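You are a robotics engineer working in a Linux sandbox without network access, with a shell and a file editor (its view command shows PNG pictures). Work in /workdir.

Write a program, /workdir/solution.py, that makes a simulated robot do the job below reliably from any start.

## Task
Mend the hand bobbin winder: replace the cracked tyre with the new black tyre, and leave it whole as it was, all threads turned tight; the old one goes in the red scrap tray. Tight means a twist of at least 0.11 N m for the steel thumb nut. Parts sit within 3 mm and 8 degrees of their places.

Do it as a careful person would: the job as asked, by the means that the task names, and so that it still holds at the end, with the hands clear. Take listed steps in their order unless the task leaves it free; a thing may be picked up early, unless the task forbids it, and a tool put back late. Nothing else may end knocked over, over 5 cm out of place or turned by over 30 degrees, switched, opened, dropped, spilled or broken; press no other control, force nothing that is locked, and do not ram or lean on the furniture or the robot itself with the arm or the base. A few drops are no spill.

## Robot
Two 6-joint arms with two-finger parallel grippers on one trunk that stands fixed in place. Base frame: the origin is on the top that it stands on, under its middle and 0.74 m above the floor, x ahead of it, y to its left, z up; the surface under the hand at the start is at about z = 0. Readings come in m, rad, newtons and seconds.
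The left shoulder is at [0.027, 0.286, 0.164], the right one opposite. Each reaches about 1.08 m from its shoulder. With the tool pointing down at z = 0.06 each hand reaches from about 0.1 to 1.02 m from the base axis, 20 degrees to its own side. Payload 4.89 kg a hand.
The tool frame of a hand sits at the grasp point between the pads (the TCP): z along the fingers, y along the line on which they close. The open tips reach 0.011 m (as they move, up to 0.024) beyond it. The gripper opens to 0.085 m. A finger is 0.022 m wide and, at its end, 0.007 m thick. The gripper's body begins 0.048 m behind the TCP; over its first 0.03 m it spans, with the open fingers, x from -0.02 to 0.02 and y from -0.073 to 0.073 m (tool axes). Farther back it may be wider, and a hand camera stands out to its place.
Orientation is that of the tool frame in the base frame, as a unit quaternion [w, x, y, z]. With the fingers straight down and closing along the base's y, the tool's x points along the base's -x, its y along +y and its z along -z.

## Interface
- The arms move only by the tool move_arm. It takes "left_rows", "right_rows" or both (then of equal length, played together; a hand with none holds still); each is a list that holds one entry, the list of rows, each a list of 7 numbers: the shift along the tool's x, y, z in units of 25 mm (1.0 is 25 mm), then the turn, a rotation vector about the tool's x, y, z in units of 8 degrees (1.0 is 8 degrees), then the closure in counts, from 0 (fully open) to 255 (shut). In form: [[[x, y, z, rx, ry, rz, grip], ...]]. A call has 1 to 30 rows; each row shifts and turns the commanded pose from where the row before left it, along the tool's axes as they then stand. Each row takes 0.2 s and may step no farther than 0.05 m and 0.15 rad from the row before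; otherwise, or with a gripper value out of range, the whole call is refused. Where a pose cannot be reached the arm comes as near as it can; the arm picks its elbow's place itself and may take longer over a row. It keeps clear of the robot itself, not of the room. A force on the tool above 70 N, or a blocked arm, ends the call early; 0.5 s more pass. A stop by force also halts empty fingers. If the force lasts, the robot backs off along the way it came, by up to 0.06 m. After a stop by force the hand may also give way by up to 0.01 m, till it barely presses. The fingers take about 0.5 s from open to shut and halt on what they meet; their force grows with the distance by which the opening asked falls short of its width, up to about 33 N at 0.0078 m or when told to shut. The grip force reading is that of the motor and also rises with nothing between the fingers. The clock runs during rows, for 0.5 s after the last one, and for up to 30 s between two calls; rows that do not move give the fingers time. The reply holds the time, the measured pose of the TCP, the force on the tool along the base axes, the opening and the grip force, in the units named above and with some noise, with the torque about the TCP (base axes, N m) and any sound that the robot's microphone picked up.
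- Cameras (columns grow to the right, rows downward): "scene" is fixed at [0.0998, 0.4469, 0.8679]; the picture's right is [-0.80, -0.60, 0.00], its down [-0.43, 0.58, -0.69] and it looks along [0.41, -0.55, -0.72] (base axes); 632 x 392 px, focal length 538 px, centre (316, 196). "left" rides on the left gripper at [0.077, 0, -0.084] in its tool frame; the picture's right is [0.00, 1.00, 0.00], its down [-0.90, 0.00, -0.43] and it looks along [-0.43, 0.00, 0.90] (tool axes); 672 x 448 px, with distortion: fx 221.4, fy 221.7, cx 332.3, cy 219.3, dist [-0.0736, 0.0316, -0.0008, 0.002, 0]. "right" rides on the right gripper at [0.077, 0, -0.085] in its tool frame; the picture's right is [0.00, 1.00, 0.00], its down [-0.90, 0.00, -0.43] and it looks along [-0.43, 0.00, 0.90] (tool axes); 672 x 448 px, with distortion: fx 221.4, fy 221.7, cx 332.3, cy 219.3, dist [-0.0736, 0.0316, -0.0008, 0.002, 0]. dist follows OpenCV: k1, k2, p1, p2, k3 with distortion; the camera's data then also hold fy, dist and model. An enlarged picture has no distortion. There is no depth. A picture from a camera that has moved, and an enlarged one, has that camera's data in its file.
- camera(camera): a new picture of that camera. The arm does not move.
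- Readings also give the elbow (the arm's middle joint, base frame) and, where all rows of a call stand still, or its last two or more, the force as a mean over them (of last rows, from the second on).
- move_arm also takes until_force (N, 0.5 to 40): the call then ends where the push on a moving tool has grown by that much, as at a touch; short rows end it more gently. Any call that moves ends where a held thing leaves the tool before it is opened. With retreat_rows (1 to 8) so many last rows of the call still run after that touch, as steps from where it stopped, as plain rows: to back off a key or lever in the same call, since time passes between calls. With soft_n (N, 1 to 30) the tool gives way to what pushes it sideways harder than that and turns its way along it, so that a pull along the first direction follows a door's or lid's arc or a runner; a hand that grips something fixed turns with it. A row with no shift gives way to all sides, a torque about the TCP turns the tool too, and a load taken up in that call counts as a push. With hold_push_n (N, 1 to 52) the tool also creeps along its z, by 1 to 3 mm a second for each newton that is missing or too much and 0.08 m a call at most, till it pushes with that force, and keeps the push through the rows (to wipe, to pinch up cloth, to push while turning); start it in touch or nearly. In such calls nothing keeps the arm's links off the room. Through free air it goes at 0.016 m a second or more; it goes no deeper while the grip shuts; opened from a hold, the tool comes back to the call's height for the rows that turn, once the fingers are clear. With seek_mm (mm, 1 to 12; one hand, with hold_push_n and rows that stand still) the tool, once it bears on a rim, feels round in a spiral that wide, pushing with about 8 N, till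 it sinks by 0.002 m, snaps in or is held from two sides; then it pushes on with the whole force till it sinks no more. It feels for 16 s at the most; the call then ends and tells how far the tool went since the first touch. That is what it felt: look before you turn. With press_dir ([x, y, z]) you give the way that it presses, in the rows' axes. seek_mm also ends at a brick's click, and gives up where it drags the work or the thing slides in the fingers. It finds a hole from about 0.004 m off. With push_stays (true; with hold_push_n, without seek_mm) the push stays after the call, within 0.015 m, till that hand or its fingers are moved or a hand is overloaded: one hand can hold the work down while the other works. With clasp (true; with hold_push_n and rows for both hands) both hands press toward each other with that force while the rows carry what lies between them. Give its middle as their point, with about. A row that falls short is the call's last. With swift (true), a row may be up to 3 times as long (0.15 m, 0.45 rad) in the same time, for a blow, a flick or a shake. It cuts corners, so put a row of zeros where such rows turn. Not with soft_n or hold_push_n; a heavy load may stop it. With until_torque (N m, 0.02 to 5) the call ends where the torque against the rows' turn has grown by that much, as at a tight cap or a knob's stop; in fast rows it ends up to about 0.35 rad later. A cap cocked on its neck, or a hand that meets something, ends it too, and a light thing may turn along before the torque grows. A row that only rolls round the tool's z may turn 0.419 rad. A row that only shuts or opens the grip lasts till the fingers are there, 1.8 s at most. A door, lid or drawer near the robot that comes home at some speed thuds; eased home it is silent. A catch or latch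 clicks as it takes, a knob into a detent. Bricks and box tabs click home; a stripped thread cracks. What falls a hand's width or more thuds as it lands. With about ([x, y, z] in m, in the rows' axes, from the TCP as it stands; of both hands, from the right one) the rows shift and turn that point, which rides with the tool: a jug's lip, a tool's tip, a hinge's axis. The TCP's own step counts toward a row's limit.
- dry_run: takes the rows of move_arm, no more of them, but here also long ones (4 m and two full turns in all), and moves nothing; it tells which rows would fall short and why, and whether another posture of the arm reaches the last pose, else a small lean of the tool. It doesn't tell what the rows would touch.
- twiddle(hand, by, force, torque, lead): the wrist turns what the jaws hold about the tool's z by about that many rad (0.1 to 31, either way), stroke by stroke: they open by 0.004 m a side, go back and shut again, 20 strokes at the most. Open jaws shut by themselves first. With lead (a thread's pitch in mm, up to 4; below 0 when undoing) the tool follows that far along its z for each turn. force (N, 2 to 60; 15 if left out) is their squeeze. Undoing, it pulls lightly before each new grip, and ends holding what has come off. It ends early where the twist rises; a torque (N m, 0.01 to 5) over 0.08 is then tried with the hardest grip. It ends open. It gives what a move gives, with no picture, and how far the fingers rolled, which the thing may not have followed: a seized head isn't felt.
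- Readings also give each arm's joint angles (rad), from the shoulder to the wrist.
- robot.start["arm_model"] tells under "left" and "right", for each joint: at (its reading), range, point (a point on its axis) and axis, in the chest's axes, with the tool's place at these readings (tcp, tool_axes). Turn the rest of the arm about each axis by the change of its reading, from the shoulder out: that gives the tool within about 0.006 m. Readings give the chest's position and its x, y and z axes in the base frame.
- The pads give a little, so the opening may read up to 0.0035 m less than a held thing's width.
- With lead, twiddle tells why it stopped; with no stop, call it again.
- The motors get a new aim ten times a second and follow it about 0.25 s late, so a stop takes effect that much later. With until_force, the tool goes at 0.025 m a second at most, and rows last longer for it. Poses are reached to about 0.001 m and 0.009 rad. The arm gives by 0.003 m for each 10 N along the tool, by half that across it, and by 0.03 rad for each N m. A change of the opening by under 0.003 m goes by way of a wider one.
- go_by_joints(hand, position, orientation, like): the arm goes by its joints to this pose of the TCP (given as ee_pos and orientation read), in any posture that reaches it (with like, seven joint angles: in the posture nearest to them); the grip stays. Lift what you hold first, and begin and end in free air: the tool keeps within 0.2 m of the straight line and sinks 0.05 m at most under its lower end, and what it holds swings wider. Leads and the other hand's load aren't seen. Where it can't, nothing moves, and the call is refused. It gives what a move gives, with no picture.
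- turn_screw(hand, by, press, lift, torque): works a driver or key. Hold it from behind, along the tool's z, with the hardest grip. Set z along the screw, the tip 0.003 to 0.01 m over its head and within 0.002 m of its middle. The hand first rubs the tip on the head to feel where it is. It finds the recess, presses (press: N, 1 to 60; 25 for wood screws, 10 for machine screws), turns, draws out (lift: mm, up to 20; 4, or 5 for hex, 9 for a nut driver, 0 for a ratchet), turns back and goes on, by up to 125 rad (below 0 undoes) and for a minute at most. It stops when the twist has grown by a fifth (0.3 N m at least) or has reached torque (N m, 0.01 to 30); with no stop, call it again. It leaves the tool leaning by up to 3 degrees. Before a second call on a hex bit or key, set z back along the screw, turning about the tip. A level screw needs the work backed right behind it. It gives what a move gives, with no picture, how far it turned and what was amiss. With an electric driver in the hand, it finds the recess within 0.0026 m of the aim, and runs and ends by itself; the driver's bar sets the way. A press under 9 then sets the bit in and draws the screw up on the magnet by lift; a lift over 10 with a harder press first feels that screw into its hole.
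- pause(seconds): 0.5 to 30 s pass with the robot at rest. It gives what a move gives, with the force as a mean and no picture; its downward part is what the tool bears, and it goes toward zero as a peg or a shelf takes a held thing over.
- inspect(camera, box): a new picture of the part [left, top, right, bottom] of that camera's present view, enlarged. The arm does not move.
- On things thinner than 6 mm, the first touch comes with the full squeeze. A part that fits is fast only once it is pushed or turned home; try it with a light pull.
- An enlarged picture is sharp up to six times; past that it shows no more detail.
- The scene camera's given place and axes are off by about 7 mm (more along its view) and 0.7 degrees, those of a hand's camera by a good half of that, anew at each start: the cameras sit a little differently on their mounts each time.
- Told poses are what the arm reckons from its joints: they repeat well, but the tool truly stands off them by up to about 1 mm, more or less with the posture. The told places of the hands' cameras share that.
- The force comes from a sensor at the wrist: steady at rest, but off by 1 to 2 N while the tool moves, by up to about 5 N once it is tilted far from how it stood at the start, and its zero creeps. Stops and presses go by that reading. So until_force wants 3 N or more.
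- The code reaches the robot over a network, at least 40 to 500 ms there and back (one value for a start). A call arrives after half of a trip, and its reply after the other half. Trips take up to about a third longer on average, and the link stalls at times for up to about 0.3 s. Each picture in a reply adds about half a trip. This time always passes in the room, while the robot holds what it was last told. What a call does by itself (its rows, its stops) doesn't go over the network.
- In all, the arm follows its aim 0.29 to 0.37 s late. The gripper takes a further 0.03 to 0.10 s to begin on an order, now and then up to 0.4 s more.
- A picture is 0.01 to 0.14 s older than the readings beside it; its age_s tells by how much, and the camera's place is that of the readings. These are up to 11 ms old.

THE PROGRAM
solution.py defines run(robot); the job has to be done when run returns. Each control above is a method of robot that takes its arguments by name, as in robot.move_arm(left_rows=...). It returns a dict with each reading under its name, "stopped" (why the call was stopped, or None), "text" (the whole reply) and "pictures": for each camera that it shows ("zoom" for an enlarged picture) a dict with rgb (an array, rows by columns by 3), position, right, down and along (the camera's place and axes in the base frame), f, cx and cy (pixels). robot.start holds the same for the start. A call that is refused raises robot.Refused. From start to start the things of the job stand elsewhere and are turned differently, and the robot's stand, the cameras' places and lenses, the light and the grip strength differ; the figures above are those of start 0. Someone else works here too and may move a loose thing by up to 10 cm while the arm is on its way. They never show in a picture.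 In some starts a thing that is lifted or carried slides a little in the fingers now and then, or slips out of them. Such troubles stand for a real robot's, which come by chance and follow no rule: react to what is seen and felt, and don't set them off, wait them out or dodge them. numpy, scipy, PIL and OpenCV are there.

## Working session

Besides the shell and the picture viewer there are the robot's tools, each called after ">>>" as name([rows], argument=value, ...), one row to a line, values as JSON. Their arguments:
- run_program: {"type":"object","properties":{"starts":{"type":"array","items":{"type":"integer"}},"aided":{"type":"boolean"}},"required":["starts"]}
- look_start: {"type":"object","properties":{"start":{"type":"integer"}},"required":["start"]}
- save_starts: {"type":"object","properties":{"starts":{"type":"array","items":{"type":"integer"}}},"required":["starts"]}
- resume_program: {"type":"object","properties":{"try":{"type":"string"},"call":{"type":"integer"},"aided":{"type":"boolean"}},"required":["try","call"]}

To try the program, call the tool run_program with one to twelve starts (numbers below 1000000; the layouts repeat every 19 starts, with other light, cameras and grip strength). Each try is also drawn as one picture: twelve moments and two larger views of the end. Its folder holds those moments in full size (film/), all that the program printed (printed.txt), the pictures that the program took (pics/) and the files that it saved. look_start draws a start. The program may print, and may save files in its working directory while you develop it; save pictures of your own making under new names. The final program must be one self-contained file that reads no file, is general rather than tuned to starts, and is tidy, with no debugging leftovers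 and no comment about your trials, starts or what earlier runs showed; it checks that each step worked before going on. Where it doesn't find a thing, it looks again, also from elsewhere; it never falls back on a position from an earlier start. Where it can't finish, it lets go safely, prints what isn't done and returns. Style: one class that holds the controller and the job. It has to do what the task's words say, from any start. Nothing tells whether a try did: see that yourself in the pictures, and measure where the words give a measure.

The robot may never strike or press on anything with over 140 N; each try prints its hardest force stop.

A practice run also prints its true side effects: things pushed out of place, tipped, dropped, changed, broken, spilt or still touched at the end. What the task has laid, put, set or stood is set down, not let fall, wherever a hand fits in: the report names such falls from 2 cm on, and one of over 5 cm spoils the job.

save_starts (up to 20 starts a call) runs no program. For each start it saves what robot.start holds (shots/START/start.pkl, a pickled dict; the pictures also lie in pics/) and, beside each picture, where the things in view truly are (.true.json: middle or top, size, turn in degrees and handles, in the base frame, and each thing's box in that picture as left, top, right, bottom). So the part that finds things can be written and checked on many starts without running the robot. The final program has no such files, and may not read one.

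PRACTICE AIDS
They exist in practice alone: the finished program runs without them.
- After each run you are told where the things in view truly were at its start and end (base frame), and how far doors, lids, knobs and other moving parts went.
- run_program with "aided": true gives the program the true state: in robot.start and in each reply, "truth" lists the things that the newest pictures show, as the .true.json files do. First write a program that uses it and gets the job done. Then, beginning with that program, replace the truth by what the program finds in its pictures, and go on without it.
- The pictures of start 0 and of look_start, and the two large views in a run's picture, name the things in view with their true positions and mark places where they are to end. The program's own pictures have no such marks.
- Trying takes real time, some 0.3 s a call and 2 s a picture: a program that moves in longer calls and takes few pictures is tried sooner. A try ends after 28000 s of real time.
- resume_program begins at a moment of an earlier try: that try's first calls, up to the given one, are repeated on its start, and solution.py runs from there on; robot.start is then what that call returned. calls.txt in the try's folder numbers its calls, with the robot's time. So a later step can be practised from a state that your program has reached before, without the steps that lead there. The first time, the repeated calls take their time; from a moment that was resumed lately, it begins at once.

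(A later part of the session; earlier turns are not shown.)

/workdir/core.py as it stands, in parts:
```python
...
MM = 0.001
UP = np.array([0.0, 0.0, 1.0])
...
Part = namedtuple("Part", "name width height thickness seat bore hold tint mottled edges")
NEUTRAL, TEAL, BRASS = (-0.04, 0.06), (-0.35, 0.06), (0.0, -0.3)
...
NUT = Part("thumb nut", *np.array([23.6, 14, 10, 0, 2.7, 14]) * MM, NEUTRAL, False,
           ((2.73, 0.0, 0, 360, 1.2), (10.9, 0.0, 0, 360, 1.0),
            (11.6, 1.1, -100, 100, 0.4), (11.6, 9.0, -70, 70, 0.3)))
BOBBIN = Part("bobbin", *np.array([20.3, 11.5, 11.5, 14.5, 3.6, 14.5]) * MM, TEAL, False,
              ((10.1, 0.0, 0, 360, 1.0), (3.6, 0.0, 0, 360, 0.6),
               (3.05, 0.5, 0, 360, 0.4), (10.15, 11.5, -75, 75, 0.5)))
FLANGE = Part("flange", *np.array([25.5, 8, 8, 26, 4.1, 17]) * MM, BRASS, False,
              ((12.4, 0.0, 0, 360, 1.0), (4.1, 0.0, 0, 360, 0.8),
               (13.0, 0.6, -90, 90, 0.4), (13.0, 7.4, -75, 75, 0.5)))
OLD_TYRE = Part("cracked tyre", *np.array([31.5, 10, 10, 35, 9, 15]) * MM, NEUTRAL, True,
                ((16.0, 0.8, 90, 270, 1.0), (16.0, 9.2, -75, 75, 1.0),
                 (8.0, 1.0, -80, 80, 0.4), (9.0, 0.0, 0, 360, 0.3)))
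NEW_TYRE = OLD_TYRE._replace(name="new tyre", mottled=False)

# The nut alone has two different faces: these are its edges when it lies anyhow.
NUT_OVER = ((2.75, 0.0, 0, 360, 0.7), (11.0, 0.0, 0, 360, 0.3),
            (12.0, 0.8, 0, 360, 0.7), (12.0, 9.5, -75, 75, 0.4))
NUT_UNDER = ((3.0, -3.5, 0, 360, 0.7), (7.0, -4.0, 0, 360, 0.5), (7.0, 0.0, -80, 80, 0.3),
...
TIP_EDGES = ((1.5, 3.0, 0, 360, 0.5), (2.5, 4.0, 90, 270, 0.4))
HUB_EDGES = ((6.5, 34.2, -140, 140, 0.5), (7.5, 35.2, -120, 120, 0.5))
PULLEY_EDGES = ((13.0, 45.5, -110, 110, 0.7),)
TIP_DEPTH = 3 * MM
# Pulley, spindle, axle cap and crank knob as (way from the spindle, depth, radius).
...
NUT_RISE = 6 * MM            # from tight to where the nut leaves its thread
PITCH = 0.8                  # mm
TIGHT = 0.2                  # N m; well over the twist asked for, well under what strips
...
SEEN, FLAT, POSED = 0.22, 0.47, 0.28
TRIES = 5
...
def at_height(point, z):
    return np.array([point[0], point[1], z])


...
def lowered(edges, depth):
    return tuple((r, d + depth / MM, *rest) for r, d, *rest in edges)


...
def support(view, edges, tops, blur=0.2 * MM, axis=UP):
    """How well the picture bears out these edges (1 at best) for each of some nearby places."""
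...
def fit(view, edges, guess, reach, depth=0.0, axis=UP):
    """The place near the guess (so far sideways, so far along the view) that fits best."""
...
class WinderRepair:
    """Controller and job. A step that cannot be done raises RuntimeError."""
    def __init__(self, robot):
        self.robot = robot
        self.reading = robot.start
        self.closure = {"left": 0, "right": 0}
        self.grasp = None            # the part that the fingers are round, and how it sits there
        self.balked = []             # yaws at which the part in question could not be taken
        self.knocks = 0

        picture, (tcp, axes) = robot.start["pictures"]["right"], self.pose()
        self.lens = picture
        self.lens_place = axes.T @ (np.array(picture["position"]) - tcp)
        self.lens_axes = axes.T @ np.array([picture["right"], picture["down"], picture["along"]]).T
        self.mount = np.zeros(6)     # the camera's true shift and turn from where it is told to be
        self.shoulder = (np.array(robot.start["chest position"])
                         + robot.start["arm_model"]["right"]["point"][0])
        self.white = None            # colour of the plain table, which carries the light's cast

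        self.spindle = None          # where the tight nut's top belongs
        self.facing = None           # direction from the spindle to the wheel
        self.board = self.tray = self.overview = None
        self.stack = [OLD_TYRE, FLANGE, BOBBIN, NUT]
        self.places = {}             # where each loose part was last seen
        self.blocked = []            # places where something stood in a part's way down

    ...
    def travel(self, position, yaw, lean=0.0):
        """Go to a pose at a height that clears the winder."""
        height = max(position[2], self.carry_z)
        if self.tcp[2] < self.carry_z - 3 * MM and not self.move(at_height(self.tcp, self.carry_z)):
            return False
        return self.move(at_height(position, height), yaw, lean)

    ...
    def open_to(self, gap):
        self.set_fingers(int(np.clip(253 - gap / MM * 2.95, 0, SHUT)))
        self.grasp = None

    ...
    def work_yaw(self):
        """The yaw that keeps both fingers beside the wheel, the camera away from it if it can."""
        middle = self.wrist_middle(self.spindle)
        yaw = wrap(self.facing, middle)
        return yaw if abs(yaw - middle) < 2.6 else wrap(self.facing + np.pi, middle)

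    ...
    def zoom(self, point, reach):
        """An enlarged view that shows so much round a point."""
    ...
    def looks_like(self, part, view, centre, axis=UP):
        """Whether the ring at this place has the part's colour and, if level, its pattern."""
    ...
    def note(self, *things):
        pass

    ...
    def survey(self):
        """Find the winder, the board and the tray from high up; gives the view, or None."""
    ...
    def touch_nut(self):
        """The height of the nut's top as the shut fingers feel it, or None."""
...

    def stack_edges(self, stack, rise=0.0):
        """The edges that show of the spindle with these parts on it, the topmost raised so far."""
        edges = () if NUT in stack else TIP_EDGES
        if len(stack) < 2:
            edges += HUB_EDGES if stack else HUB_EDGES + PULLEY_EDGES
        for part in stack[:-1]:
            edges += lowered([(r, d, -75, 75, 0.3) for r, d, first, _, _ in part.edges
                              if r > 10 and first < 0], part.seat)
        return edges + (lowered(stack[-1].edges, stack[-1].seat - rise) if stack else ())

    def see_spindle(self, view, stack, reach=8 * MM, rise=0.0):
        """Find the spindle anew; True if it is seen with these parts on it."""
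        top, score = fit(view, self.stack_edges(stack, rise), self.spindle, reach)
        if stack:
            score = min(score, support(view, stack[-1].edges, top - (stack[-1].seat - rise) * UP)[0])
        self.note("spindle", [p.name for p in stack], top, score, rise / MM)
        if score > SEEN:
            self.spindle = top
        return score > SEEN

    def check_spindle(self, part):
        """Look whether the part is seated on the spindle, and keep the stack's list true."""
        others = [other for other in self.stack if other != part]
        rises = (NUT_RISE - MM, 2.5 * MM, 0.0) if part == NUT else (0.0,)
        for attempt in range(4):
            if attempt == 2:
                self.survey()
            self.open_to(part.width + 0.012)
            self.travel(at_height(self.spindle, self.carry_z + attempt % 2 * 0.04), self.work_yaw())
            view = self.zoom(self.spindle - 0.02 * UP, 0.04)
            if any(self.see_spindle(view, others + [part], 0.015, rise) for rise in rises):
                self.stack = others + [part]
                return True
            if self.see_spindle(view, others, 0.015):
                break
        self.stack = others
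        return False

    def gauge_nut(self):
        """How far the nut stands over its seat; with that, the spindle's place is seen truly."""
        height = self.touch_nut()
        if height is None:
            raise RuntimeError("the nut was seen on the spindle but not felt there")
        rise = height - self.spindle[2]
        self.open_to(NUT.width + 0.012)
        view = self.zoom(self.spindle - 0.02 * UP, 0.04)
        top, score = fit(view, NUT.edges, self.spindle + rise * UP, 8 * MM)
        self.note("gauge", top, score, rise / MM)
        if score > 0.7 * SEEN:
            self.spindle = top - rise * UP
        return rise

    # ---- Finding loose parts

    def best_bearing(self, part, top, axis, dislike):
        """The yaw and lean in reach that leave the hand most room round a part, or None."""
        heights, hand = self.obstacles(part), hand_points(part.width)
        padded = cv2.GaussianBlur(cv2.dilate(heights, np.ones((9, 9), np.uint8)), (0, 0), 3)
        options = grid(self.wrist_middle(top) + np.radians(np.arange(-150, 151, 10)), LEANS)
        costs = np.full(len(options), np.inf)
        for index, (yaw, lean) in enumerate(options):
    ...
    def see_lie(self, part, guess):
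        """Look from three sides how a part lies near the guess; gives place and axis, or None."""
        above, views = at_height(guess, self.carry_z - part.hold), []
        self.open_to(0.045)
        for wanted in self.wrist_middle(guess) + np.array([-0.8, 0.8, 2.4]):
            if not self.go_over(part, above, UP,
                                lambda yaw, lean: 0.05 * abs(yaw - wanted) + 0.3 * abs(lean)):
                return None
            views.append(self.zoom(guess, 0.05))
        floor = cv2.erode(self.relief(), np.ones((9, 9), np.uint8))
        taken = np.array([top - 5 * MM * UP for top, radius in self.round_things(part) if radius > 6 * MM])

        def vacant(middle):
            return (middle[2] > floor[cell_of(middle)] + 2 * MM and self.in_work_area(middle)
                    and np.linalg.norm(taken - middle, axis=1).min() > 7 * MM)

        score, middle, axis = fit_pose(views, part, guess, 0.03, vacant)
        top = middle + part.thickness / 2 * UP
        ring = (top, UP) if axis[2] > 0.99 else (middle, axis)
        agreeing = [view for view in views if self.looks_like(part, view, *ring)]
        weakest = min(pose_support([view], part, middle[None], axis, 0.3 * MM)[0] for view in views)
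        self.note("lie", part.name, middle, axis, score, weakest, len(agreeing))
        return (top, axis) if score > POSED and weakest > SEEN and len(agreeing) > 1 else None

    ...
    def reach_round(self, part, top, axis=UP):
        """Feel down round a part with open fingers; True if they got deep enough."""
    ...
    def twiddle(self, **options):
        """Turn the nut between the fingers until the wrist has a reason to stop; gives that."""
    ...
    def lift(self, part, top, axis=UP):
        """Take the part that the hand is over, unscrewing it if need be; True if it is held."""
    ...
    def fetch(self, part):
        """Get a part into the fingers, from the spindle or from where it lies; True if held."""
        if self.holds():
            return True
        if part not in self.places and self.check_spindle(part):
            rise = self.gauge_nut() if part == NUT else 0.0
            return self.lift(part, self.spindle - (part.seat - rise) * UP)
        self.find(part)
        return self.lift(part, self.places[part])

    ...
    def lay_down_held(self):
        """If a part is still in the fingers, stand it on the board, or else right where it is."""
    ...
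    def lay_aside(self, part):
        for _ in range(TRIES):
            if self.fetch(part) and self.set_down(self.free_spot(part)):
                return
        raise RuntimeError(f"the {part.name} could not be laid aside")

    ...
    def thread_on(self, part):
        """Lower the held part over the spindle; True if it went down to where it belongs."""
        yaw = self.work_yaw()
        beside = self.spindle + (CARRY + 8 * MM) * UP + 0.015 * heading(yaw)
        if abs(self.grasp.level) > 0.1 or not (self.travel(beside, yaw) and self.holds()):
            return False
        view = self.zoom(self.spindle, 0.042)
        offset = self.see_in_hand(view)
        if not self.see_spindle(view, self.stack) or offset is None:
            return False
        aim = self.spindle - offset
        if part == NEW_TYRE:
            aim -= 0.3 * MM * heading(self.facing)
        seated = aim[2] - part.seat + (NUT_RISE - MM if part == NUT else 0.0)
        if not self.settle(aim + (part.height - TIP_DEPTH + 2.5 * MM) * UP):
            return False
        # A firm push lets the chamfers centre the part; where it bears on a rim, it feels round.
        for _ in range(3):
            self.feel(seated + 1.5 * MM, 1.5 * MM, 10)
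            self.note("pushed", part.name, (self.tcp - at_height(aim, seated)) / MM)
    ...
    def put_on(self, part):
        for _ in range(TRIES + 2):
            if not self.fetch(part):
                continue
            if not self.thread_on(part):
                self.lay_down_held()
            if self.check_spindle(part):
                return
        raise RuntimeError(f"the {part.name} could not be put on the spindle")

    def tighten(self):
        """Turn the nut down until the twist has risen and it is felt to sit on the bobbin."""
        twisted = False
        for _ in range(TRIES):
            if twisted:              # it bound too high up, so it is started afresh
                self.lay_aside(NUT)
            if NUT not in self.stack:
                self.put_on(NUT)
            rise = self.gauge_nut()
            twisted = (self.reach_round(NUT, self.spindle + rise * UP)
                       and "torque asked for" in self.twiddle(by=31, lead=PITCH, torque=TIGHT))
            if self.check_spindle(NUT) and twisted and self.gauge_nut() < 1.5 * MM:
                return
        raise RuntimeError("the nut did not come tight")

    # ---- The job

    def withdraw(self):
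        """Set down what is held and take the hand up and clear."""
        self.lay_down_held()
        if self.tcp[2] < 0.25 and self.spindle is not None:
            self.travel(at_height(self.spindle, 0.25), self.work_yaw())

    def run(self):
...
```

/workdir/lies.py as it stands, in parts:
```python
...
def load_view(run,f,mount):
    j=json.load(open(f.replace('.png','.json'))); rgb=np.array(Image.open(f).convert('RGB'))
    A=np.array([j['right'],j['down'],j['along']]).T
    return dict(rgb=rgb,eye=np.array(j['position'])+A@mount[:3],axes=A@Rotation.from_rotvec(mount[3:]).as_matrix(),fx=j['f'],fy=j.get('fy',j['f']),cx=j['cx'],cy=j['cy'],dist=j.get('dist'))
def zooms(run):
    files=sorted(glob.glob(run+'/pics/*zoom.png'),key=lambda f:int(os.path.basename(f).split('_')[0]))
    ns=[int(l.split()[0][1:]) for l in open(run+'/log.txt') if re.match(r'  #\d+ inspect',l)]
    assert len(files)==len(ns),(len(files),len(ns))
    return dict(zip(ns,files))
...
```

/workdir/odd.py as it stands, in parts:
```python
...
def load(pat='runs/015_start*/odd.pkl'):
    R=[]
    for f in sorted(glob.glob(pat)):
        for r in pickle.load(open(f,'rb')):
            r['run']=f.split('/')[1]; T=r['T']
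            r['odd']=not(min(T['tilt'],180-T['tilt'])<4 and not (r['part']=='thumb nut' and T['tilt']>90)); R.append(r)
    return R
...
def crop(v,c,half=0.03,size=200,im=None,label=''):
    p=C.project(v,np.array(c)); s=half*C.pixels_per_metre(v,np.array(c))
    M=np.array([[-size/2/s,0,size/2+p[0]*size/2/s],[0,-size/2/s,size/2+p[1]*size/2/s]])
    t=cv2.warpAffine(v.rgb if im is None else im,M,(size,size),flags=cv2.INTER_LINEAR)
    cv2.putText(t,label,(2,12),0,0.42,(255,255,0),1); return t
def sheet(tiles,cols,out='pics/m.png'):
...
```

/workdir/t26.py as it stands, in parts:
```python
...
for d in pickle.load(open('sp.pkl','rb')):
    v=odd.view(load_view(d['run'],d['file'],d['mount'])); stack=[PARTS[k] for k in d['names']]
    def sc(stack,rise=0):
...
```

View /workdir/pics/m.png

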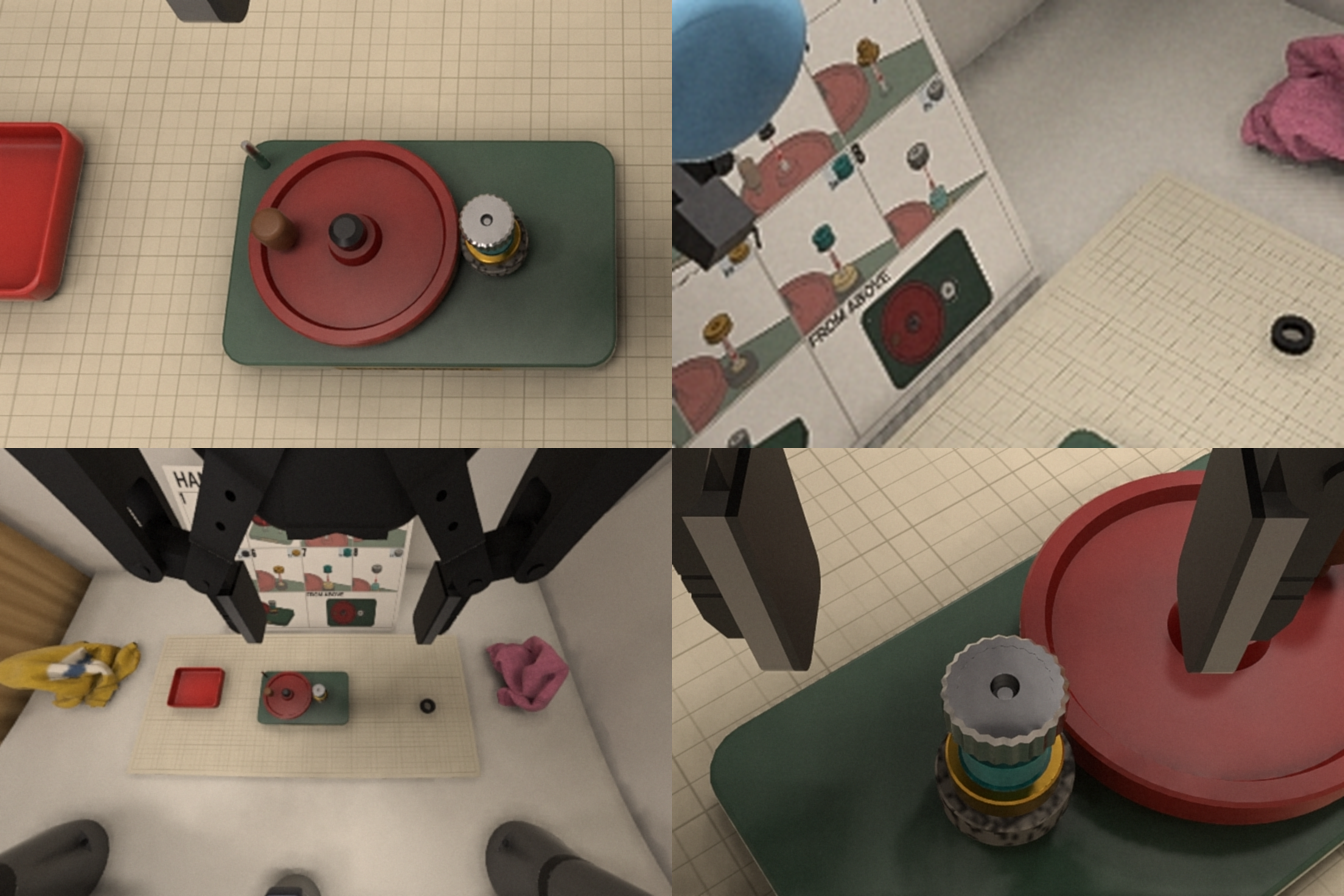

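```bash
cd /workdir && python3 - <<'E'
s=open('core.py').read()
def rep(a,b,n=1):
    global s
    assert s.count(a)==n,(s.count(a),a)
    s=s.replace(a,b)
rep('''NEW_TYRE = OLD_TYRE._replace(name="new tyre", mottled=False)
''','''NEW_TYRE = OLD_TYRE._replace(name="new tyre", mottled=False)
# The pulley is held by its hub. It is meant to stay on, but a cocked tyre can take it along.
PULLEY = Part("pulley", *np.array([15, 15, 11, 34.2, 3.1, 14.5]) * MM, BRASS, False,
              ((6.5, 0.0, -140, 140, 0.5), (7.5, 1.0, -120, 120, 0.5), (13.0, 11.3, -110, 110, 0.7)))
''')
rep('''HUB_EDGES = ((6.5, 34.2, -140, 140, 0.5), (7.5, 35.2, -120, 120, 0.5))
PULLEY_EDGES = ((13.0, 45.5, -110, 110, 0.7),)
''','''SHAFT_EDGES = ((6.0, 49.5, -130, 130, 0.8), (3.0, (14, 48), -88, -88, 0.3), (3.0, (14, 48), 88, 88, 0.3))
''')
rep('self.stack = [OLD_TYRE, FLANGE, BOBBIN, NUT]','self.stack = [PULLEY, OLD_TYRE, FLANGE, BOBBIN, NUT]')
old=s[s.index('    def stack_edges('):s.index('    def gauge_nut(')]
rep(old,'''    def stack_edges(self, stack, rise=0.0):
        """The edges that show of the spindle with these parts on it, the topmost raised so far."""
        if not stack:
            return TIP_EDGES + SHAFT_EDGES
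        edges = () if NUT in stack else TIP_EDGES
        if len(stack) == 2:
            edges += lowered(PULLEY.edges[:2], PULLEY.seat)
        for part in stack[1:-1]:
            edges += lowered([(r, d, -75, 75, 0.3) for r, d, first, _, _ in part.edges
                              if r > 10 and first < 0], part.seat)
        return edges + lowered(stack[-1].edges, stack[-1].seat - rise)

    def fit_spindle(self, view, stack, reach, rise=0.0):
        """The place and score of the spindle if it bears these parts."""
        top, score = fit(view, self.stack_edges(stack, rise), self.spindle, reach)
        if stack:
            score = min(score, support(view, stack[-1].edges, top - (stack[-1].seat - rise) * UP)[0])
        self.note("spindle", [p.name for p in stack], top, score, rise / MM)
        return top, score

    def check_spindle(self, part):
        """Look whether the part is seated on the spindle, and keep the stack's list true."""
        self.stack = [other for other in self.stack if other != part]
        for attempt in range(4):
            if attempt == 2:
                self.survey()
            self.open_to(max(part.width, NUT.width) + 0.012)
            self.travel(at_height(self.spindle, self.carry_z + attempt % 2 * 0.04), self.work_yaw())
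            view = self.zoom(self.spindle - 0.02 * UP, 0.04)
            bare_top, bare_score = self.fit_spindle(view, self.stack, 0.015)
            top, score = max((self.fit_spindle(view, self.stack + [part], 0.015, rise)
                              for rise in ((0.0, 2.5 * MM, NUT_RISE - MM) if part == NUT else (0.0,))),
                             key=lambda pair: pair[1])
            if score > max(SEEN, bare_score - 0.08):
                self.spindle = top
                self.stack.append(part)
                return True
            if bare_score > SEEN:
                self.spindle = bare_top
                break
        return False

''')
rep('''        if not self.see_spindle(view, self.stack) or offset is None:
            return False
        aim = self.spindle - offset
''','''        top, score = self.fit_spindle(view, self.stack, 8 * MM)
        if score < SEEN or offset is None:
            return False
        self.spindle = top
        aim = top - offset
''')
rep('if radius > 6 * MM])','if radius > 8 * MM])')
rep('''            if not self.thread_on(part):
                self.lay_down_held()
            if self.check_spindle(part):
                return
''','''            if not self.thread_on(part):
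                self.lay_down_held()
            if part in self.places and self.stack == [PULLEY] and not self.check_spindle(PULLEY):
                self.put_on(PULLEY)
            elif self.check_spindle(part):
                return
''')
open('core.py','w').write(s)
E
grep -n "see_spindle" core.py
cat > t27.py <<'E'
from lies import *
import odd,sys
np.set_printoptions(precision=4,suppress=True)
J=C.WinderRepair.__new__(C.WinderRepair); J.note=lambda *a:None
# views of the spindle with only the pulley / bare
for run in sorted(glob.glob('runs/017_start*')):
    S=pickle.load(open(run+'/states.pkl','rb')); Z=zooms(run); lines=open(run+'/log.txt').read().split('\n'); k=0
    for i,l in enumerate(lines[:-3]):
        if re.match(r'  #\d+ inspect',l) and any(' spindle [] ' in x for x in lines[i+1:i+3]):
            n=int(l.split()[0][1:]); st=S[n]; J.spindle=st['spindle']; v=odd.view(load_view(run,Z[n],st['mount'])); k+=1
            if k>3 and 'start0' not in run: continue
            a=J.fit_spindle(v,[C.PULLEY],0.015); b=J.fit_spindle(v,[],0.015)
            print(run[9:],n,'pulley',((a[0]-J.spindle)*1000)[:2].round(1),round(a[1],2),'bare',((b[0]-J.spindle)*1000)[:2].round(1),round(b[1],2))
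            if 'start0' in run and n in (244,246):
                for r in (5,5.5,6,6.5): print('   ',r,[round(float(C.support(v,((r,d,-130,130,1),),C.fit(v,C.TIP_EDGES,J.spindle,0.002)[0])[0]),2) for d in (47,48,49,49.5,50,51,52,53)])
run='runs/017_start0'; S=pickle.load(open(run+'/states.pkl','rb')); Z=zooms(run)
for n,f in Z.items():
    if os.path.basename(f)[:3] in ('293','297','300','303','395'):
        st=S[n]; v=odd.view(load_view(run,f,st['mount'])); J.white=st['white']
        t,s=C.fit(v,C.PULLEY.edges,np.array([0.37,-0.087,0.0289+0.015]),0.01); print(f,t,s,J.looks_like(C.PULLEY,v,t), C.fit(v,C.PULLEY.edges,np.array([0.37,-0.087,0.0289+0.015]),0.01,0.008))
E
python3 t27.py
```

```text
start0 122 pulley [-0.1  0.2] 0.13 bare [-10.6  -7.7] 0.21
start0 244 pulley [ 0.  -6.7] 0.17 bare [0.3 0. ] 0.29
    5 [-0.02, -0.01, -0.01, -0.01, -0.01, -0.02, -0.04, -0.04]
    5.5 [-0.02, -0.03, -0.04, -0.04, -0.04, -0.04, 0.01, 0.17]
    6 [0.02, -0.02, -0.05, -0.05, -0.04, 0.05, 0.25, 0.28]
    6.5 [0.03, 0.03, 0.04, 0.1, 0.2, 0.37, 0.3, 0.12]
start0 246 pulley [ 0.2 -0.1] -0.06 bare [ 0.2 -0.2] 0.37
    5 [0.01, 0.0, 0.01, 0.02, 0.02, 0.0, -0.01, -0.03]
    5.5 [0.03, 0.03, 0.0, -0.0, -0.01, -0.04, -0.02, 0.04]
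    6 [-0.01, -0.04, -0.05, -0.04, -0.03, 0.0, 0.15, 0.28]
    6.5 [0.03, 0.02, 0.04, 0.08, 0.15, 0.32, 0.37, 0.25]
start0 251 pulley [ 0.1 -6.5] 0.17 bare [0. 0.] 0.3
start0 253 pulley [0.1 0. ] -0.05 bare [0.1 0. ] 0.38
start0 309 pulley [ 0.1 -5.7] 0.2 bare [0.3 0.1] 0.38
start1 176 pulley [ 0.4 -0.3] 0.32 bare [ 0.1 -0.2] 0.32
start1 197 pulley [0.  0.2] 0.31 bare [-0.2  0.2] 0.32
start1 246 pulley [-0.2  0.2] 0.38 bare [-0.2 -0. ] 0.32
start10 122 pulley [ 0.  -0.4] 0.31 bare [ 0.  -0.4] 0.28
start10 141 pulley [-0.   0.2] 0.32 bare [-0.   0.3] 0.3
start10 312 pulley [ 0.1 -0.2] 0.3 bare [ 0.1 -0.1] 0.28
start17 166 pulley [-0.3 -0.4] 0.34 bare [-0.1 -0.4] 0.37
start17 213 pulley [0.3 0. ] 0.34 bare [0.5 0.2] 0.36
start17 215 pulley [-0.1  0.1] 0.35 bare [0.  0.2] 0.34
start2 223 pulley [-0.3 -0.2] 0.34 bare [0.  3.9] 0.2
start2 368 pulley [ 0.  -0.1] 0.35 bare [-4.4 -3. ] 0.15
start2 403 pulley [0.4 0.2] 0.36 bare [0.4 0.3] 0.39
start3 122 pulley [0.1 0.2] 0.29 bare [0.1 0.3] 0.3
start3 159 pulley [-0.1 -0.3] 0.29 bare [-0.2 -0.2] 0.28
start3 161 pulley [ 0.1 -0.1] 0.31 bare [ 0.1 -0. ] 0.29
start7 122 pulley [ 0.  -0.2] 0.35 bare [ 0.2 -0.1] 0.33
start7 143 pulley [ 0.1 -0.1] 0.35 bare [0.2 0. ] 0.33
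start7 178 pulley [0.3 0.2] 0.37 bare [0.3 0.2] 0.37
start9 150 pulley [-0.  -0.1] 0.32 bare [-0.2  3.9] 0.27
start9 185 pulley [0.2 0.3] 0.31 bare [0.  0.3] 0.29
start9 290 pulley [ 0.  -0.2] 0.31 bare [0.  3.8] 0.22
runs/017_start0/pics/293_zoom.png [ 0.3701 -0.0875  0.0439] 0.5003638637509777 True (array([ 0.3701, -0.0875,  0.0439]), np.float64(0.5004602618470636))
runs/017_start0/pics/297_zoom.png [ 0.369  -0.0859  0.0439] 0.45870725603645685 True (array([ 0.3703, -0.0863,  0.0403]), np.float64(0.43095110609170495))
runs/017_start0/pics/300_zoom.png [ 0.3701 -0.0878  0.0439] 0.48345641893074465 True (array([ 0.3701, -0.0878,  0.0439]), np.float64(0.48312255695953626))
runs/017_start0/pics/303_zoom.png [ 0.3715 -0.0863  0.0439] 0.53089946652704 True (array([ 0.3728, -0.0867,  0.0475]), np.float64(0.5568454135382475))
```

```bash
cd /workdir && cat > t28.py <<'E'
from lies import *
import odd,sys
np.set_printoptions(precision=2,suppress=True,linewidth=200)
J=C.WinderRepair.__new__(C.WinderRepair); J.note=lambda *a:None
V=[]
for run in sorted(glob.glob('runs/01[67]_start*')):
    S=pickle.load(open(run+'/states.pkl','rb')); Z=zooms(run); lines=open(run+'/log.txt').read().split('\n'); k=0
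    for i,l in enumerate(lines[:-3]):
        if re.match(r'  #\d+ inspect',l) and any(' spindle [] ' in x for x in lines[i+1:i+3]):
            n=int(l.split()[0][1:]); st=S[n]; J.spindle=st['spindle']; v=odd.view(load_view(run,Z[n],st['mount']))
            t,s=J.fit_spindle(v,[C.PULLEY],0.01)
            inhand='in hand' in lines[i+1]
            if s>0.25 and (k<1 or inhand): V.append((v,t,inhand,run)); k+=1
print(len(V),sum(v[2] for v in V))
for name,(a,b) in (('front',(-70,70)),('side',(70,110)),('back',(125,235))):
    print(name)
    rs=np.array([3,3.3,6,6.5,7,7.5,12,12.5,13,13.3]); print('     ',rs)
    for d in ((0,0.5,1,10,10.5,11,11.3,12,13,14,14.5,15,15.5,16)):
        print(f'{d:5}',np.array([np.mean([C.support(v,((r,d+34.2,a,b,1),(r,d+34.2,-b,-a,1)),t)[0] for v,t,_,_ in V]) for r in rs]))
odd.sheet([odd.crop(v,t-0.035*C.UP,0.032,330) for v,t,h,_ in V[:8]],4)
E
python3 t28.py
```

```text
23 11
front
      [ 3.   3.3  6.   6.5  7.   7.5 12.  12.5 13.  13.3]
    0 [ 0.23  0.18 -0.08  0.07  0.44  0.17  0.02  0.04  0.06  0.08]
  0.5 [ 0.24  0.11 -0.05  0.19  0.43  0.1   0.03  0.04  0.06  0.08]
    1 [ 0.19  0.05 -0.01  0.32  0.34  0.11  0.03  0.04  0.06  0.08]
   10 [0.1  0.08 0.08 0.01 0.   0.05 0.07 0.39 0.47 0.65]
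 10.5 [0.07 0.11 0.06 0.   0.01 0.1  0.13 0.43 0.56 0.66]
   11 [0.08 0.19 0.03 0.01 0.02 0.16 0.22 0.43 0.64 0.6 ]
 11.3 [0.11 0.24 0.02 0.01 0.03 0.2  0.28 0.43 0.66 0.55]
   12 [0.23 0.3  0.01 0.01 0.08 0.29 0.37 0.49 0.62 0.44]
   13 [ 0.29  0.21 -0.    0.04  0.21  0.31  0.42  0.6   0.48  0.4 ]
   14 [0.16 0.09 0.01 0.14 0.29 0.23 0.5  0.55 0.43 0.37]
 14.5 [0.09 0.07 0.05 0.19 0.29 0.19 0.53 0.51 0.41 0.34]
   15 [0.06 0.08 0.09 0.22 0.28 0.16 0.53 0.48 0.39 0.31]
 15.5 [0.05 0.09 0.13 0.24 0.25 0.15 0.51 0.46 0.36 0.29]
   16 [0.07 0.1  0.16 0.25 0.23 0.14 0.5  0.45 0.34 0.27]
side
      [ 3.   3.3  6.   6.5  7.   7.5 12.  12.5 13.  13.3]
    0 [ 0.34  0.27  0.03  0.2   0.38  0.27  0.05  0.02 -0.02 -0.05]
  0.5 [ 0.33  0.28  0.03  0.19  0.39  0.25  0.08  0.04 -0.   -0.04]
    1 [ 0.32  0.28  0.02  0.18  0.39  0.24  0.1   0.06  0.01 -0.03]
   10 [0.12 0.14 0.06 0.07 0.12 0.23 0.23 0.47 0.57 0.41]
 10.5 [0.11 0.12 0.05 0.07 0.13 0.23 0.2  0.46 0.6  0.45]
   11 [0.1  0.11 0.04 0.07 0.13 0.23 0.18 0.44 0.62 0.49]
 11.3 [0.09 0.09 0.04 0.07 0.13 0.24 0.17 0.43 0.62 0.51]
   12 [0.05 0.06 0.03 0.07 0.14 0.24 0.14 0.4  0.61 0.55]
   13 [-0.    0.    0.02  0.09  0.16  0.23  0.13  0.35  0.57  0.57]
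   14 [-0.06 -0.05  0.02  0.1   0.17  0.23  0.13  0.32  0.51  0.55]
 14.5 [-0.08 -0.06  0.03  0.1   0.18  0.23  0.13  0.31  0.49  0.53]
   15 [-0.09 -0.09  0.03  0.11  0.19  0.23  0.13  0.29  0.47  0.5 ]
 15.5 [-0.11 -0.1   0.04  0.12  0.19  0.22  0.13  0.28  0.45  0.47]
   16 [-0.12 -0.11  0.04  0.12  0.2   0.21  0.13  0.28  0.42  0.45]
back
      [ 3.   3.3  6.   6.5  7.   7.5 12.  12.5 13.  13.3]
    0 [-0.14 -0.12 -0.1   0.07  0.21  0.16 -0.05 -0.04 -0.03 -0.03]
  0.5 [-0.15 -0.13 -0.12 -0.02  0.22  0.2  -0.05 -0.05 -0.03 -0.03]
    1 [-0.15 -0.13 -0.12 -0.08  0.15  0.22 -0.06 -0.06 -0.04 -0.04]
   10 [-0.07 -0.07 -0.08 -0.09 -0.1  -0.11  0.34  0.38  0.11 -0.  ]
 10.5 [-0.07 -0.07 -0.07 -0.08 -0.09 -0.1   0.23  0.43  0.22  0.07]
   11 [-0.08 -0.07 -0.06 -0.08 -0.08 -0.1   0.14  0.39  0.33  0.16]
 11.3 [-0.09 -0.08 -0.06 -0.08 -0.08 -0.09  0.12  0.34  0.38  0.23]
   12 [-0.08 -0.08 -0.04 -0.06 -0.07 -0.08  0.1   0.19  0.41  0.36]
   13 [-0.07 -0.07 -0.02 -0.03 -0.06 -0.08  0.09  0.09  0.25  0.38]
   14 [-0.07 -0.07 -0.02 -0.01 -0.03 -0.07  0.07  0.08  0.11  0.21]
 14.5 [-0.07 -0.07 -0.03 -0.01 -0.02 -0.06  0.05  0.07  0.08  0.14]
   15 [-0.07 -0.07 -0.03 -0.01 -0.01 -0.04  0.03  0.06  0.07  0.1 ]
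 15.5 [-0.07 -0.07 -0.03 -0.02 -0.01 -0.03  0.01  0.05  0.06  0.07]
   16 [-0.06 -0.07 -0.03 -0.03 -0.01 -0.02 -0.01  0.03  0.05  0.05]
```

```bash
cd /workdir && python3 - <<'E'
s=open('core.py').read()
def rep(a,b,n=1):
    global s
    assert s.count(a)==n,(s.count(a),a)
    s=s.replace(a,b)
rep('((6.5, 0.0, -140, 140, 0.5), (7.5, 1.0, -120, 120, 0.5), (13.0, 11.3, -110, 110, 0.7)))','((7.0, 0.2, -140, 140, 0.8), (3.05, 0.2, -110, 110, 0.3),\n               (13.0, 11.3, -110, 110, 0.7)))')
rep('SHAFT_EDGES = ((6.0, 49.5, -130, 130, 0.8), (3.0, (14, 48), -88, -88, 0.3), (3.0, (14, 48), 88, 88, 0.3))','FOOT_EDGES = ((6.5, 51.3, -130, 130, 1.0), (3.0, (40, 50), -88, -88, 0.2), (3.0, (40, 50), 88, 88, 0.2))')
rep('SHAFT_EDGES','FOOT_EDGES')
rep('np.array([15, 15, 11, 34.2, 3.1, 14.5])','np.array([14.5, 15, 11, 34.2, 3.1, 14.5])')
open('core.py','w').write(s)
E
python3 t27.py | grep -v "^    "; cat > t29.py <<'E'
from lies import *
import odd,sys,core_v4 as O
np.set_printoptions(precision=2,suppress=True,linewidth=200)
J=C.WinderRepair.__new__(C.WinderRepair); J.note=lambda *a:None
K=O.WinderRepair.__new__(O.WinderRepair); K.note=lambda *a:None
for run in sorted(glob.glob('runs/017_start*')):
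    S=pickle.load(open(run+'/states.pkl','rb')); Z=zooms(run); lines=open(run+'/log.txt').read().split('\n'); k=0
    for i,l in enumerate(lines[:-3]):
        if re.match(r'  #\d+ inspect',l) and 'in hand' in lines[i+1] and ('new tyre' in lines[i+1] or 'flange' in lines[i+1]) and 'start0' not in run:
            n=int(l.split()[0][1:]); st=S[n]; J.spindle=st['spindle']; v=odd.view(load_view(run,Z[n],st['mount']))
            fl='flange' in lines[i+1]
            t,s=J.fit_spindle(v,[C.PULLEY]+[C.NEW_TYRE]*fl,0.008); t0,s0=O.fit(v,K.stack_edges([O.NEW_TYRE]*fl),J.spindle,0.008)
            print(run[9:],'flange' if fl else 'tyre  ',(t-t0)*1000,round(s,2),round(s0,2),(t-J.spindle)*1000)
E
python3 t29.py
```

```text
start0 122 pulley [-0.1  0.1] 0.32 bare [-1.   6.8] 0.23
start0 244 pulley [ 0.6 -7.5] 0.14 bare [0.3 0. ] 0.43
start0 246 pulley [ 0.2 -0.1] -0.03 bare [ 0.2 -0.1] 0.51
start0 251 pulley [ 0.3 -7.5] 0.16 bare [ 0. -0.] 0.43
start0 253 pulley [0.1 0. ] -0.01 bare [ 0.1 -0. ] 0.53
start0 309 pulley [ 0.1 -5. ] 0.21 bare [0.3 0.3] 0.33
start1 176 pulley [ 0.1 -0.4] 0.49 bare [ 0.2 -0.1] 0.3
start1 197 pulley [-0.3 -0. ] 0.47 bare [-0.2  0.3] 0.32
start1 246 pulley [-0.3 -0.4] 0.47 bare [-0.3  0. ] 0.34
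start10 122 pulley [ 0.1 -0.4] 0.51 bare [ 0.  -0.4] 0.28
start10 141 pulley [0.  0.3] 0.52 bare [-0.   0.4] 0.27
start10 312 pulley [ 0.2 -0.1] 0.51 bare [ 0.1 -0. ] 0.28
start17 166 pulley [-0.1 -0.3] 0.59 bare [-0.1 -0.3] 0.35
start17 213 pulley [0.6 0.2] 0.59 bare [0.5 0.2] 0.33
start17 215 pulley [0.1 0.2] 0.57 bare [0.  0.2] 0.33
start2 223 pulley [0.1 0. ] 0.51 bare [0.1 5.1] 0.22
start2 368 pulley [0.4 0.1] 0.51 bare [0.5 5.1] 0.19
start2 403 pulley [0.5 0.2] 0.58 bare [0.4 0.3] 0.45
start3 122 pulley [0.3 0.2] 0.48 bare [0.  0.3] 0.28
start3 159 pulley [ 0.1 -0.2] 0.46 bare [-0.1 -0.1] 0.27
start3 161 pulley [ 0.4 -0. ] 0.48 bare [0.1 0. ] 0.26
start7 122 pulley [ 0.3 -0.1] 0.59 bare [ 0.1 -0.2] 0.33
start7 143 pulley [0.3 0. ] 0.57 bare [0.1 0. ] 0.35
start7 178 pulley [0.5 0.2] 0.59 bare [0.3 0.2] 0.39
start9 150 pulley [-0.1 -0.1] 0.51 bare [-0.1  0. ] 0.29
start9 185 pulley [0.1 0.3] 0.51 bare [0.  0.4] 0.28
start9 290 pulley [-0.1 -0.3] 0.51 bare [-0.1 -0.1] 0.27
runs/017_start0/pics/293_zoom.png [ 0.3701 -0.0867  0.0439] 0.6150617184884838 True (array([ 0.3702, -0.0851,  0.0403]), np.float64(0.6516066892935631))
runs/017_start0/pics/297_zoom.png [ 0.3697 -0.0861  0.0439] 0.5676037131824517 True (array([ 0.3711, -0.0866,  0.0403]), np.float64(0.5758320002435011))
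runs/017_start0/pics/300_zoom.png [ 0.3702 -0.087   0.0439] 0.5954617740725351 True (array([ 0.3705, -0.0855,  0.0403]), np.float64(0.629541049955824))
runs/017_start0/pics/303_zoom.png [ 0.3707 -0.0862  0.0439] 0.6714389692901591 True (array([ 0.3704, -0.0862,  0.043 ]), np.float64(0.680107207366411))
start1 tyre   [-0.07 -0.56  0.  ] 0.47 0.38 [-0.3  -0.41  0.  ]
start1 flange [ 0.11 -0.07  0.  ] 0.38 0.32 [ 0.26 -0.41  0.  ]
start10 tyre   [ 0.11 -0.04  0.  ] 0.58 0.45 [-0.15  0.3   0.  ]
start10 flange [ 0.   -0.08  0.  ] 0.44 0.37 [-0.19 -0.19  0.  ]
start17 tyre   [0.04 0.   0.  ] 0.57 0.43 [0.   0.19 0.  ]
start17 flange [-0.04 -0.04  0.  ] 0.49 0.4 [-0.19 -0.08  0.  ]
start2 tyre   [ 0.04 -0.04  0.  ] 0.58 0.46 [0.45 0.19 0.  ]
start2 flange [0.03 0.   0.  ] 0.52 0.45 [-0.23 -0.19  0.  ]
start3 tyre   [ 0.23 -0.16  0.  ] 0.47 0.38 [0.3  0.11 0.  ]
start3 flange [-0.04 -0.    0.  ] 0.46 0.4 [-0.23  0.45  0.  ]
start7 tyre   [0.11 0.   0.  ] 0.59 0.46 [0.45 0.19 0.  ]
start7 flange [-0.04  0.04  0.  ] 0.51 0.42 [-0.11 -0.26  0.  ]
start9 tyre   [ 0.   -0.07  0.  ] 0.55 0.42 [-0.11  0.23  0.  ]
start9 flange [-0.04  0.22  0.  ] 0.35 0.32 [0.37 0.45 0.  ]
```

```bash
cd /workdir && sed -i "s/stack=\[PARTS\[k\] for k in d\['names'\]\]/stack=[C.PULLEY]+[PARTS[k] for k in d['names']]/" t26.py && python3 t26.py | sed 's/np.float[0-9]*//g; s/np.//g'
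```

```text
('bobbin', False_) 17 with 0.02 0.08 without 0.08 0.53  worst: [((0.08), (0.08), '016_start17', 358, (0.015), 180), ((0.08), (0.12), '016_start17', 360, (0.015), 180), ((0.05), (0.38), '016_start9', 1313, (0.033), 0)]
('bobbin', True) 24 with 0.36 0.51 without 0.28 0.37  worst: [((0.36), (0.33), '017_start1', 293, (0.059), 180), ((0.39), (0.35), '017_start9', 427, (0.059), 0), ((0.42), (0.33), '017_start2', 451, (0.059), 0)]
('cracked tyre', False_) 21 with 0.04 0.12 without -0.03 0.59  worst: [((0.04), (-0.03), '017_start0', 246, (0.014), 180), ((0.06), (0.16), '017_start0', 251, (0.014), 180), ((0.04), (0.14), '017_start0', 244, (0.014), 180)]
('cracked tyre', True) 16 with 0.09 0.49 without 0.29 0.49  worst: [((0.11), (0.49), '017_start1', 176, (0.04), 0), ((0.09), (0.47), '017_start1', 197, (0.04), 0), ((0.1), (0.32), '017_start0', 122, (0.046), 15)]
('flange', False_) 25 with 0.05 0.18 without 0.2 0.48  worst: [((0.14), (0.2), '017_start0', 333, (0.013), 0), ((0.15), (0.22), '017_start0', 335, (0.013), 0), ((0.14), (0.21), '017_start0', 348, (0.031), 180)]
('flange', True) 24 with 0.38 0.52 without 0.15 0.25  worst: [((0.41), (0.21), '017_start3', 326, (0.05), 180), ((0.38), (0.17), '016_start9', 1298, (0.05), 180), ((0.47), (0.25), '016_start3', 86, (0.05), 0)]
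('new tyre', False_) 21 with 0.08 0.37 without 0.06 0.59  worst: [((0.23), (0.06), '017_start0', 311, (0.032), 0), ((0.37), (0.31), '017_start1', 255, (0.014), 0), ((0.16), (0.21), '017_start0', 309, (0.032), 0)]
('new tyre', True) 10 with 0.32 0.48 without 0.32 0.4  worst: [((0.32), (0.36), '016_start0', 363, (0.04), 0), ((0.42), (0.4), '017_start7', 186, (0.04), 0), ((0.34), (0.32), '017_start9', 369, (0.04), 0)]
('thumb nut', False_) 16 with 0.17 0.25 without 0.37 0.51  worst: [((0.19), (0.37), '017_start1', 306, (0.016), 0), ((0.19), (0.38), '017_start1', 308, (0.016), 0), ((0.18), (0.39), '016_start9', 1654, (0.034), 0)]
('thumb nut', True) 41 with 0.38 0.51 without 0.18 0.3  worst: [((0.4), (0.3), '016_start1', 38, (0.073), 0), ((0.4), (0.3), '016_start1', 32, (0.073), 0), ((0.4), (0.29), '017_start1', 32, (0.073), 0)]
```

```bash
cd /workdir && python3 - <<'E'
s=open('core.py').read()
def rep(a,b,n=1):
    global s
    assert s.count(a)==n,(s.count(a),a)
    s=s.replace(a,b)
rep('''            if score > max(SEEN, bare_score - 0.08):
                self.spindle = top
                self.stack.append(part)
                return True
''','''            if score > max(SEEN, bare_score - 0.12):
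                self.spindle = top
                if part != NUT or self.gauge_nut():
                    self.stack.append(part)
                    return True
''')
old=s[s.index('    def gauge_nut('):s.index('    # ---- Finding loose parts')]
rep(old,'''    def gauge_nut(self):
        """Feel how far the nut stands over its seat, then see its place truly; True if it is felt."""
        height = self.touch_nut()
        if height is None or height < self.spindle[2] - 2 * MM:
            return False
        self.rise = height - self.spindle[2]
        self.open_to(NUT.width + 0.012)
        view = self.zoom(self.spindle - 0.02 * UP, 0.04)
        top, score = fit(view, NUT.edges, self.spindle + self.rise * UP, 8 * MM)
        self.note("gauge", top, score, self.rise / MM)
        if score > 0.7 * SEEN:
            self.spindle = top - self.rise * UP
        return True

''')
rep('''        self.facing = None           # direction from the spindle to the wheel
''','''        self.rise = 0.0              # how far over that it was last felt
        self.facing = None           # direction from the spindle to the wheel
''')
rep('''            rise = self.gauge_nut() if part == NUT else 0.0
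            return self.lift(part, self.spindle - (part.seat - rise) * UP)
''','''            return self.lift(part, self.spindle + (self.rise if part == NUT else -part.seat) * UP)
''')
old=s[s.index('    def tighten('):s.index('    # ---- The job')]
rep(old,'''    def tighten(self):
        """Turn the nut down until the twist has risen and it is felt to sit on the bobbin."""
        for _ in range(TRIES):
            if NUT not in self.stack:
                self.put_on(NUT)
            twisted = (self.reach_round(NUT, self.spindle + self.rise * UP)
                       and "torque asked for" in self.twiddle(by=31, lead=PITCH, torque=TIGHT))
            if self.check_spindle(NUT) and twisted:
                if self.rise < 1.5 * MM:
                    return
                self.lay_aside(NUT)  # it bound too high up, so it is started afresh
        raise RuntimeError("the nut did not come tight")

''')
open('core.py','w').write(s)
E
grep -n "INJECT" runs/017_start10/log.txt | cut -c1-60; grep -n "move_arm" runs/017_start10/log.txt | awk -F'p=\\[' '{split($2,a,","); if (a[1]>0.385) print}' | cut -c1-150 | head -30; grep -n "tray\[" runs/017_start10/log.txt | sed 's/\(#[0-9]* [a-z]*\).*tray/\1 tray/' | cut -c1-70 | awk '{k=$4 $5 $6; if (k!=p) print; p=k}'; grep -h "leaflet" -o runs/017_start10/printed.txt | head -2
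```

```text
86:INJECT bobbin row 5/6
158:INJECT cracked tyre row 12/13
185:INJECT cracked tyre row 3/4
443:INJECT new tyre row 2/12
550:INJECT flange row 2/6
1:  #1 move_arm t=2.0 n= p=[0.5565, -0.2606, 0.3572] j7=0.051 F=[-0.7, 0.4, -0.8] Tz=0.01 gap=0.0852
2:  #2 move_arm t=3.2 n=2 p=[0.5561, -0.2608, 0.3799] j7=0.051 F=[-0.8, 0.8, 0.1] Tz=-0.02 gap=0.0852
3:  #3 move_arm t=7.7 n= p=[0.5561, -0.2607, 0.3798] j7=0.051 F=[-0.7, 0.1, -0.6] Tz=-0.01 gap=0.0852
4:  #4 move_arm t=9.0 n=2 p=[0.5561, -0.2607, 0.3798] j7=0.051 F=[-0.4, -0.2, -0.1] Tz=-0.01 gap=0.0852
11:  #10 inspect tray[0.293, 0.24, 0.02]/0
301:  #214 inspect tray[0.283, 0.237, 0.02]/0 base[0.272, -0.001, 0.04
334:  #236 inspect tray[0.286, 0.255, 0.02]/0 base[0.272, -0.001, 0.04
367:  #258 inspect tray[0.289, 0.254, 0.02]/0 base[0.272, -0.001, 0.04
401:  #281 inspect tray[0.312, 0.204, 0.02]/0 base[0.272, -0.001, 0.04
417:  #291 camera tray[0.311, 0.203, 0.02]/0 base[0.272, -0.001, 0.043
```

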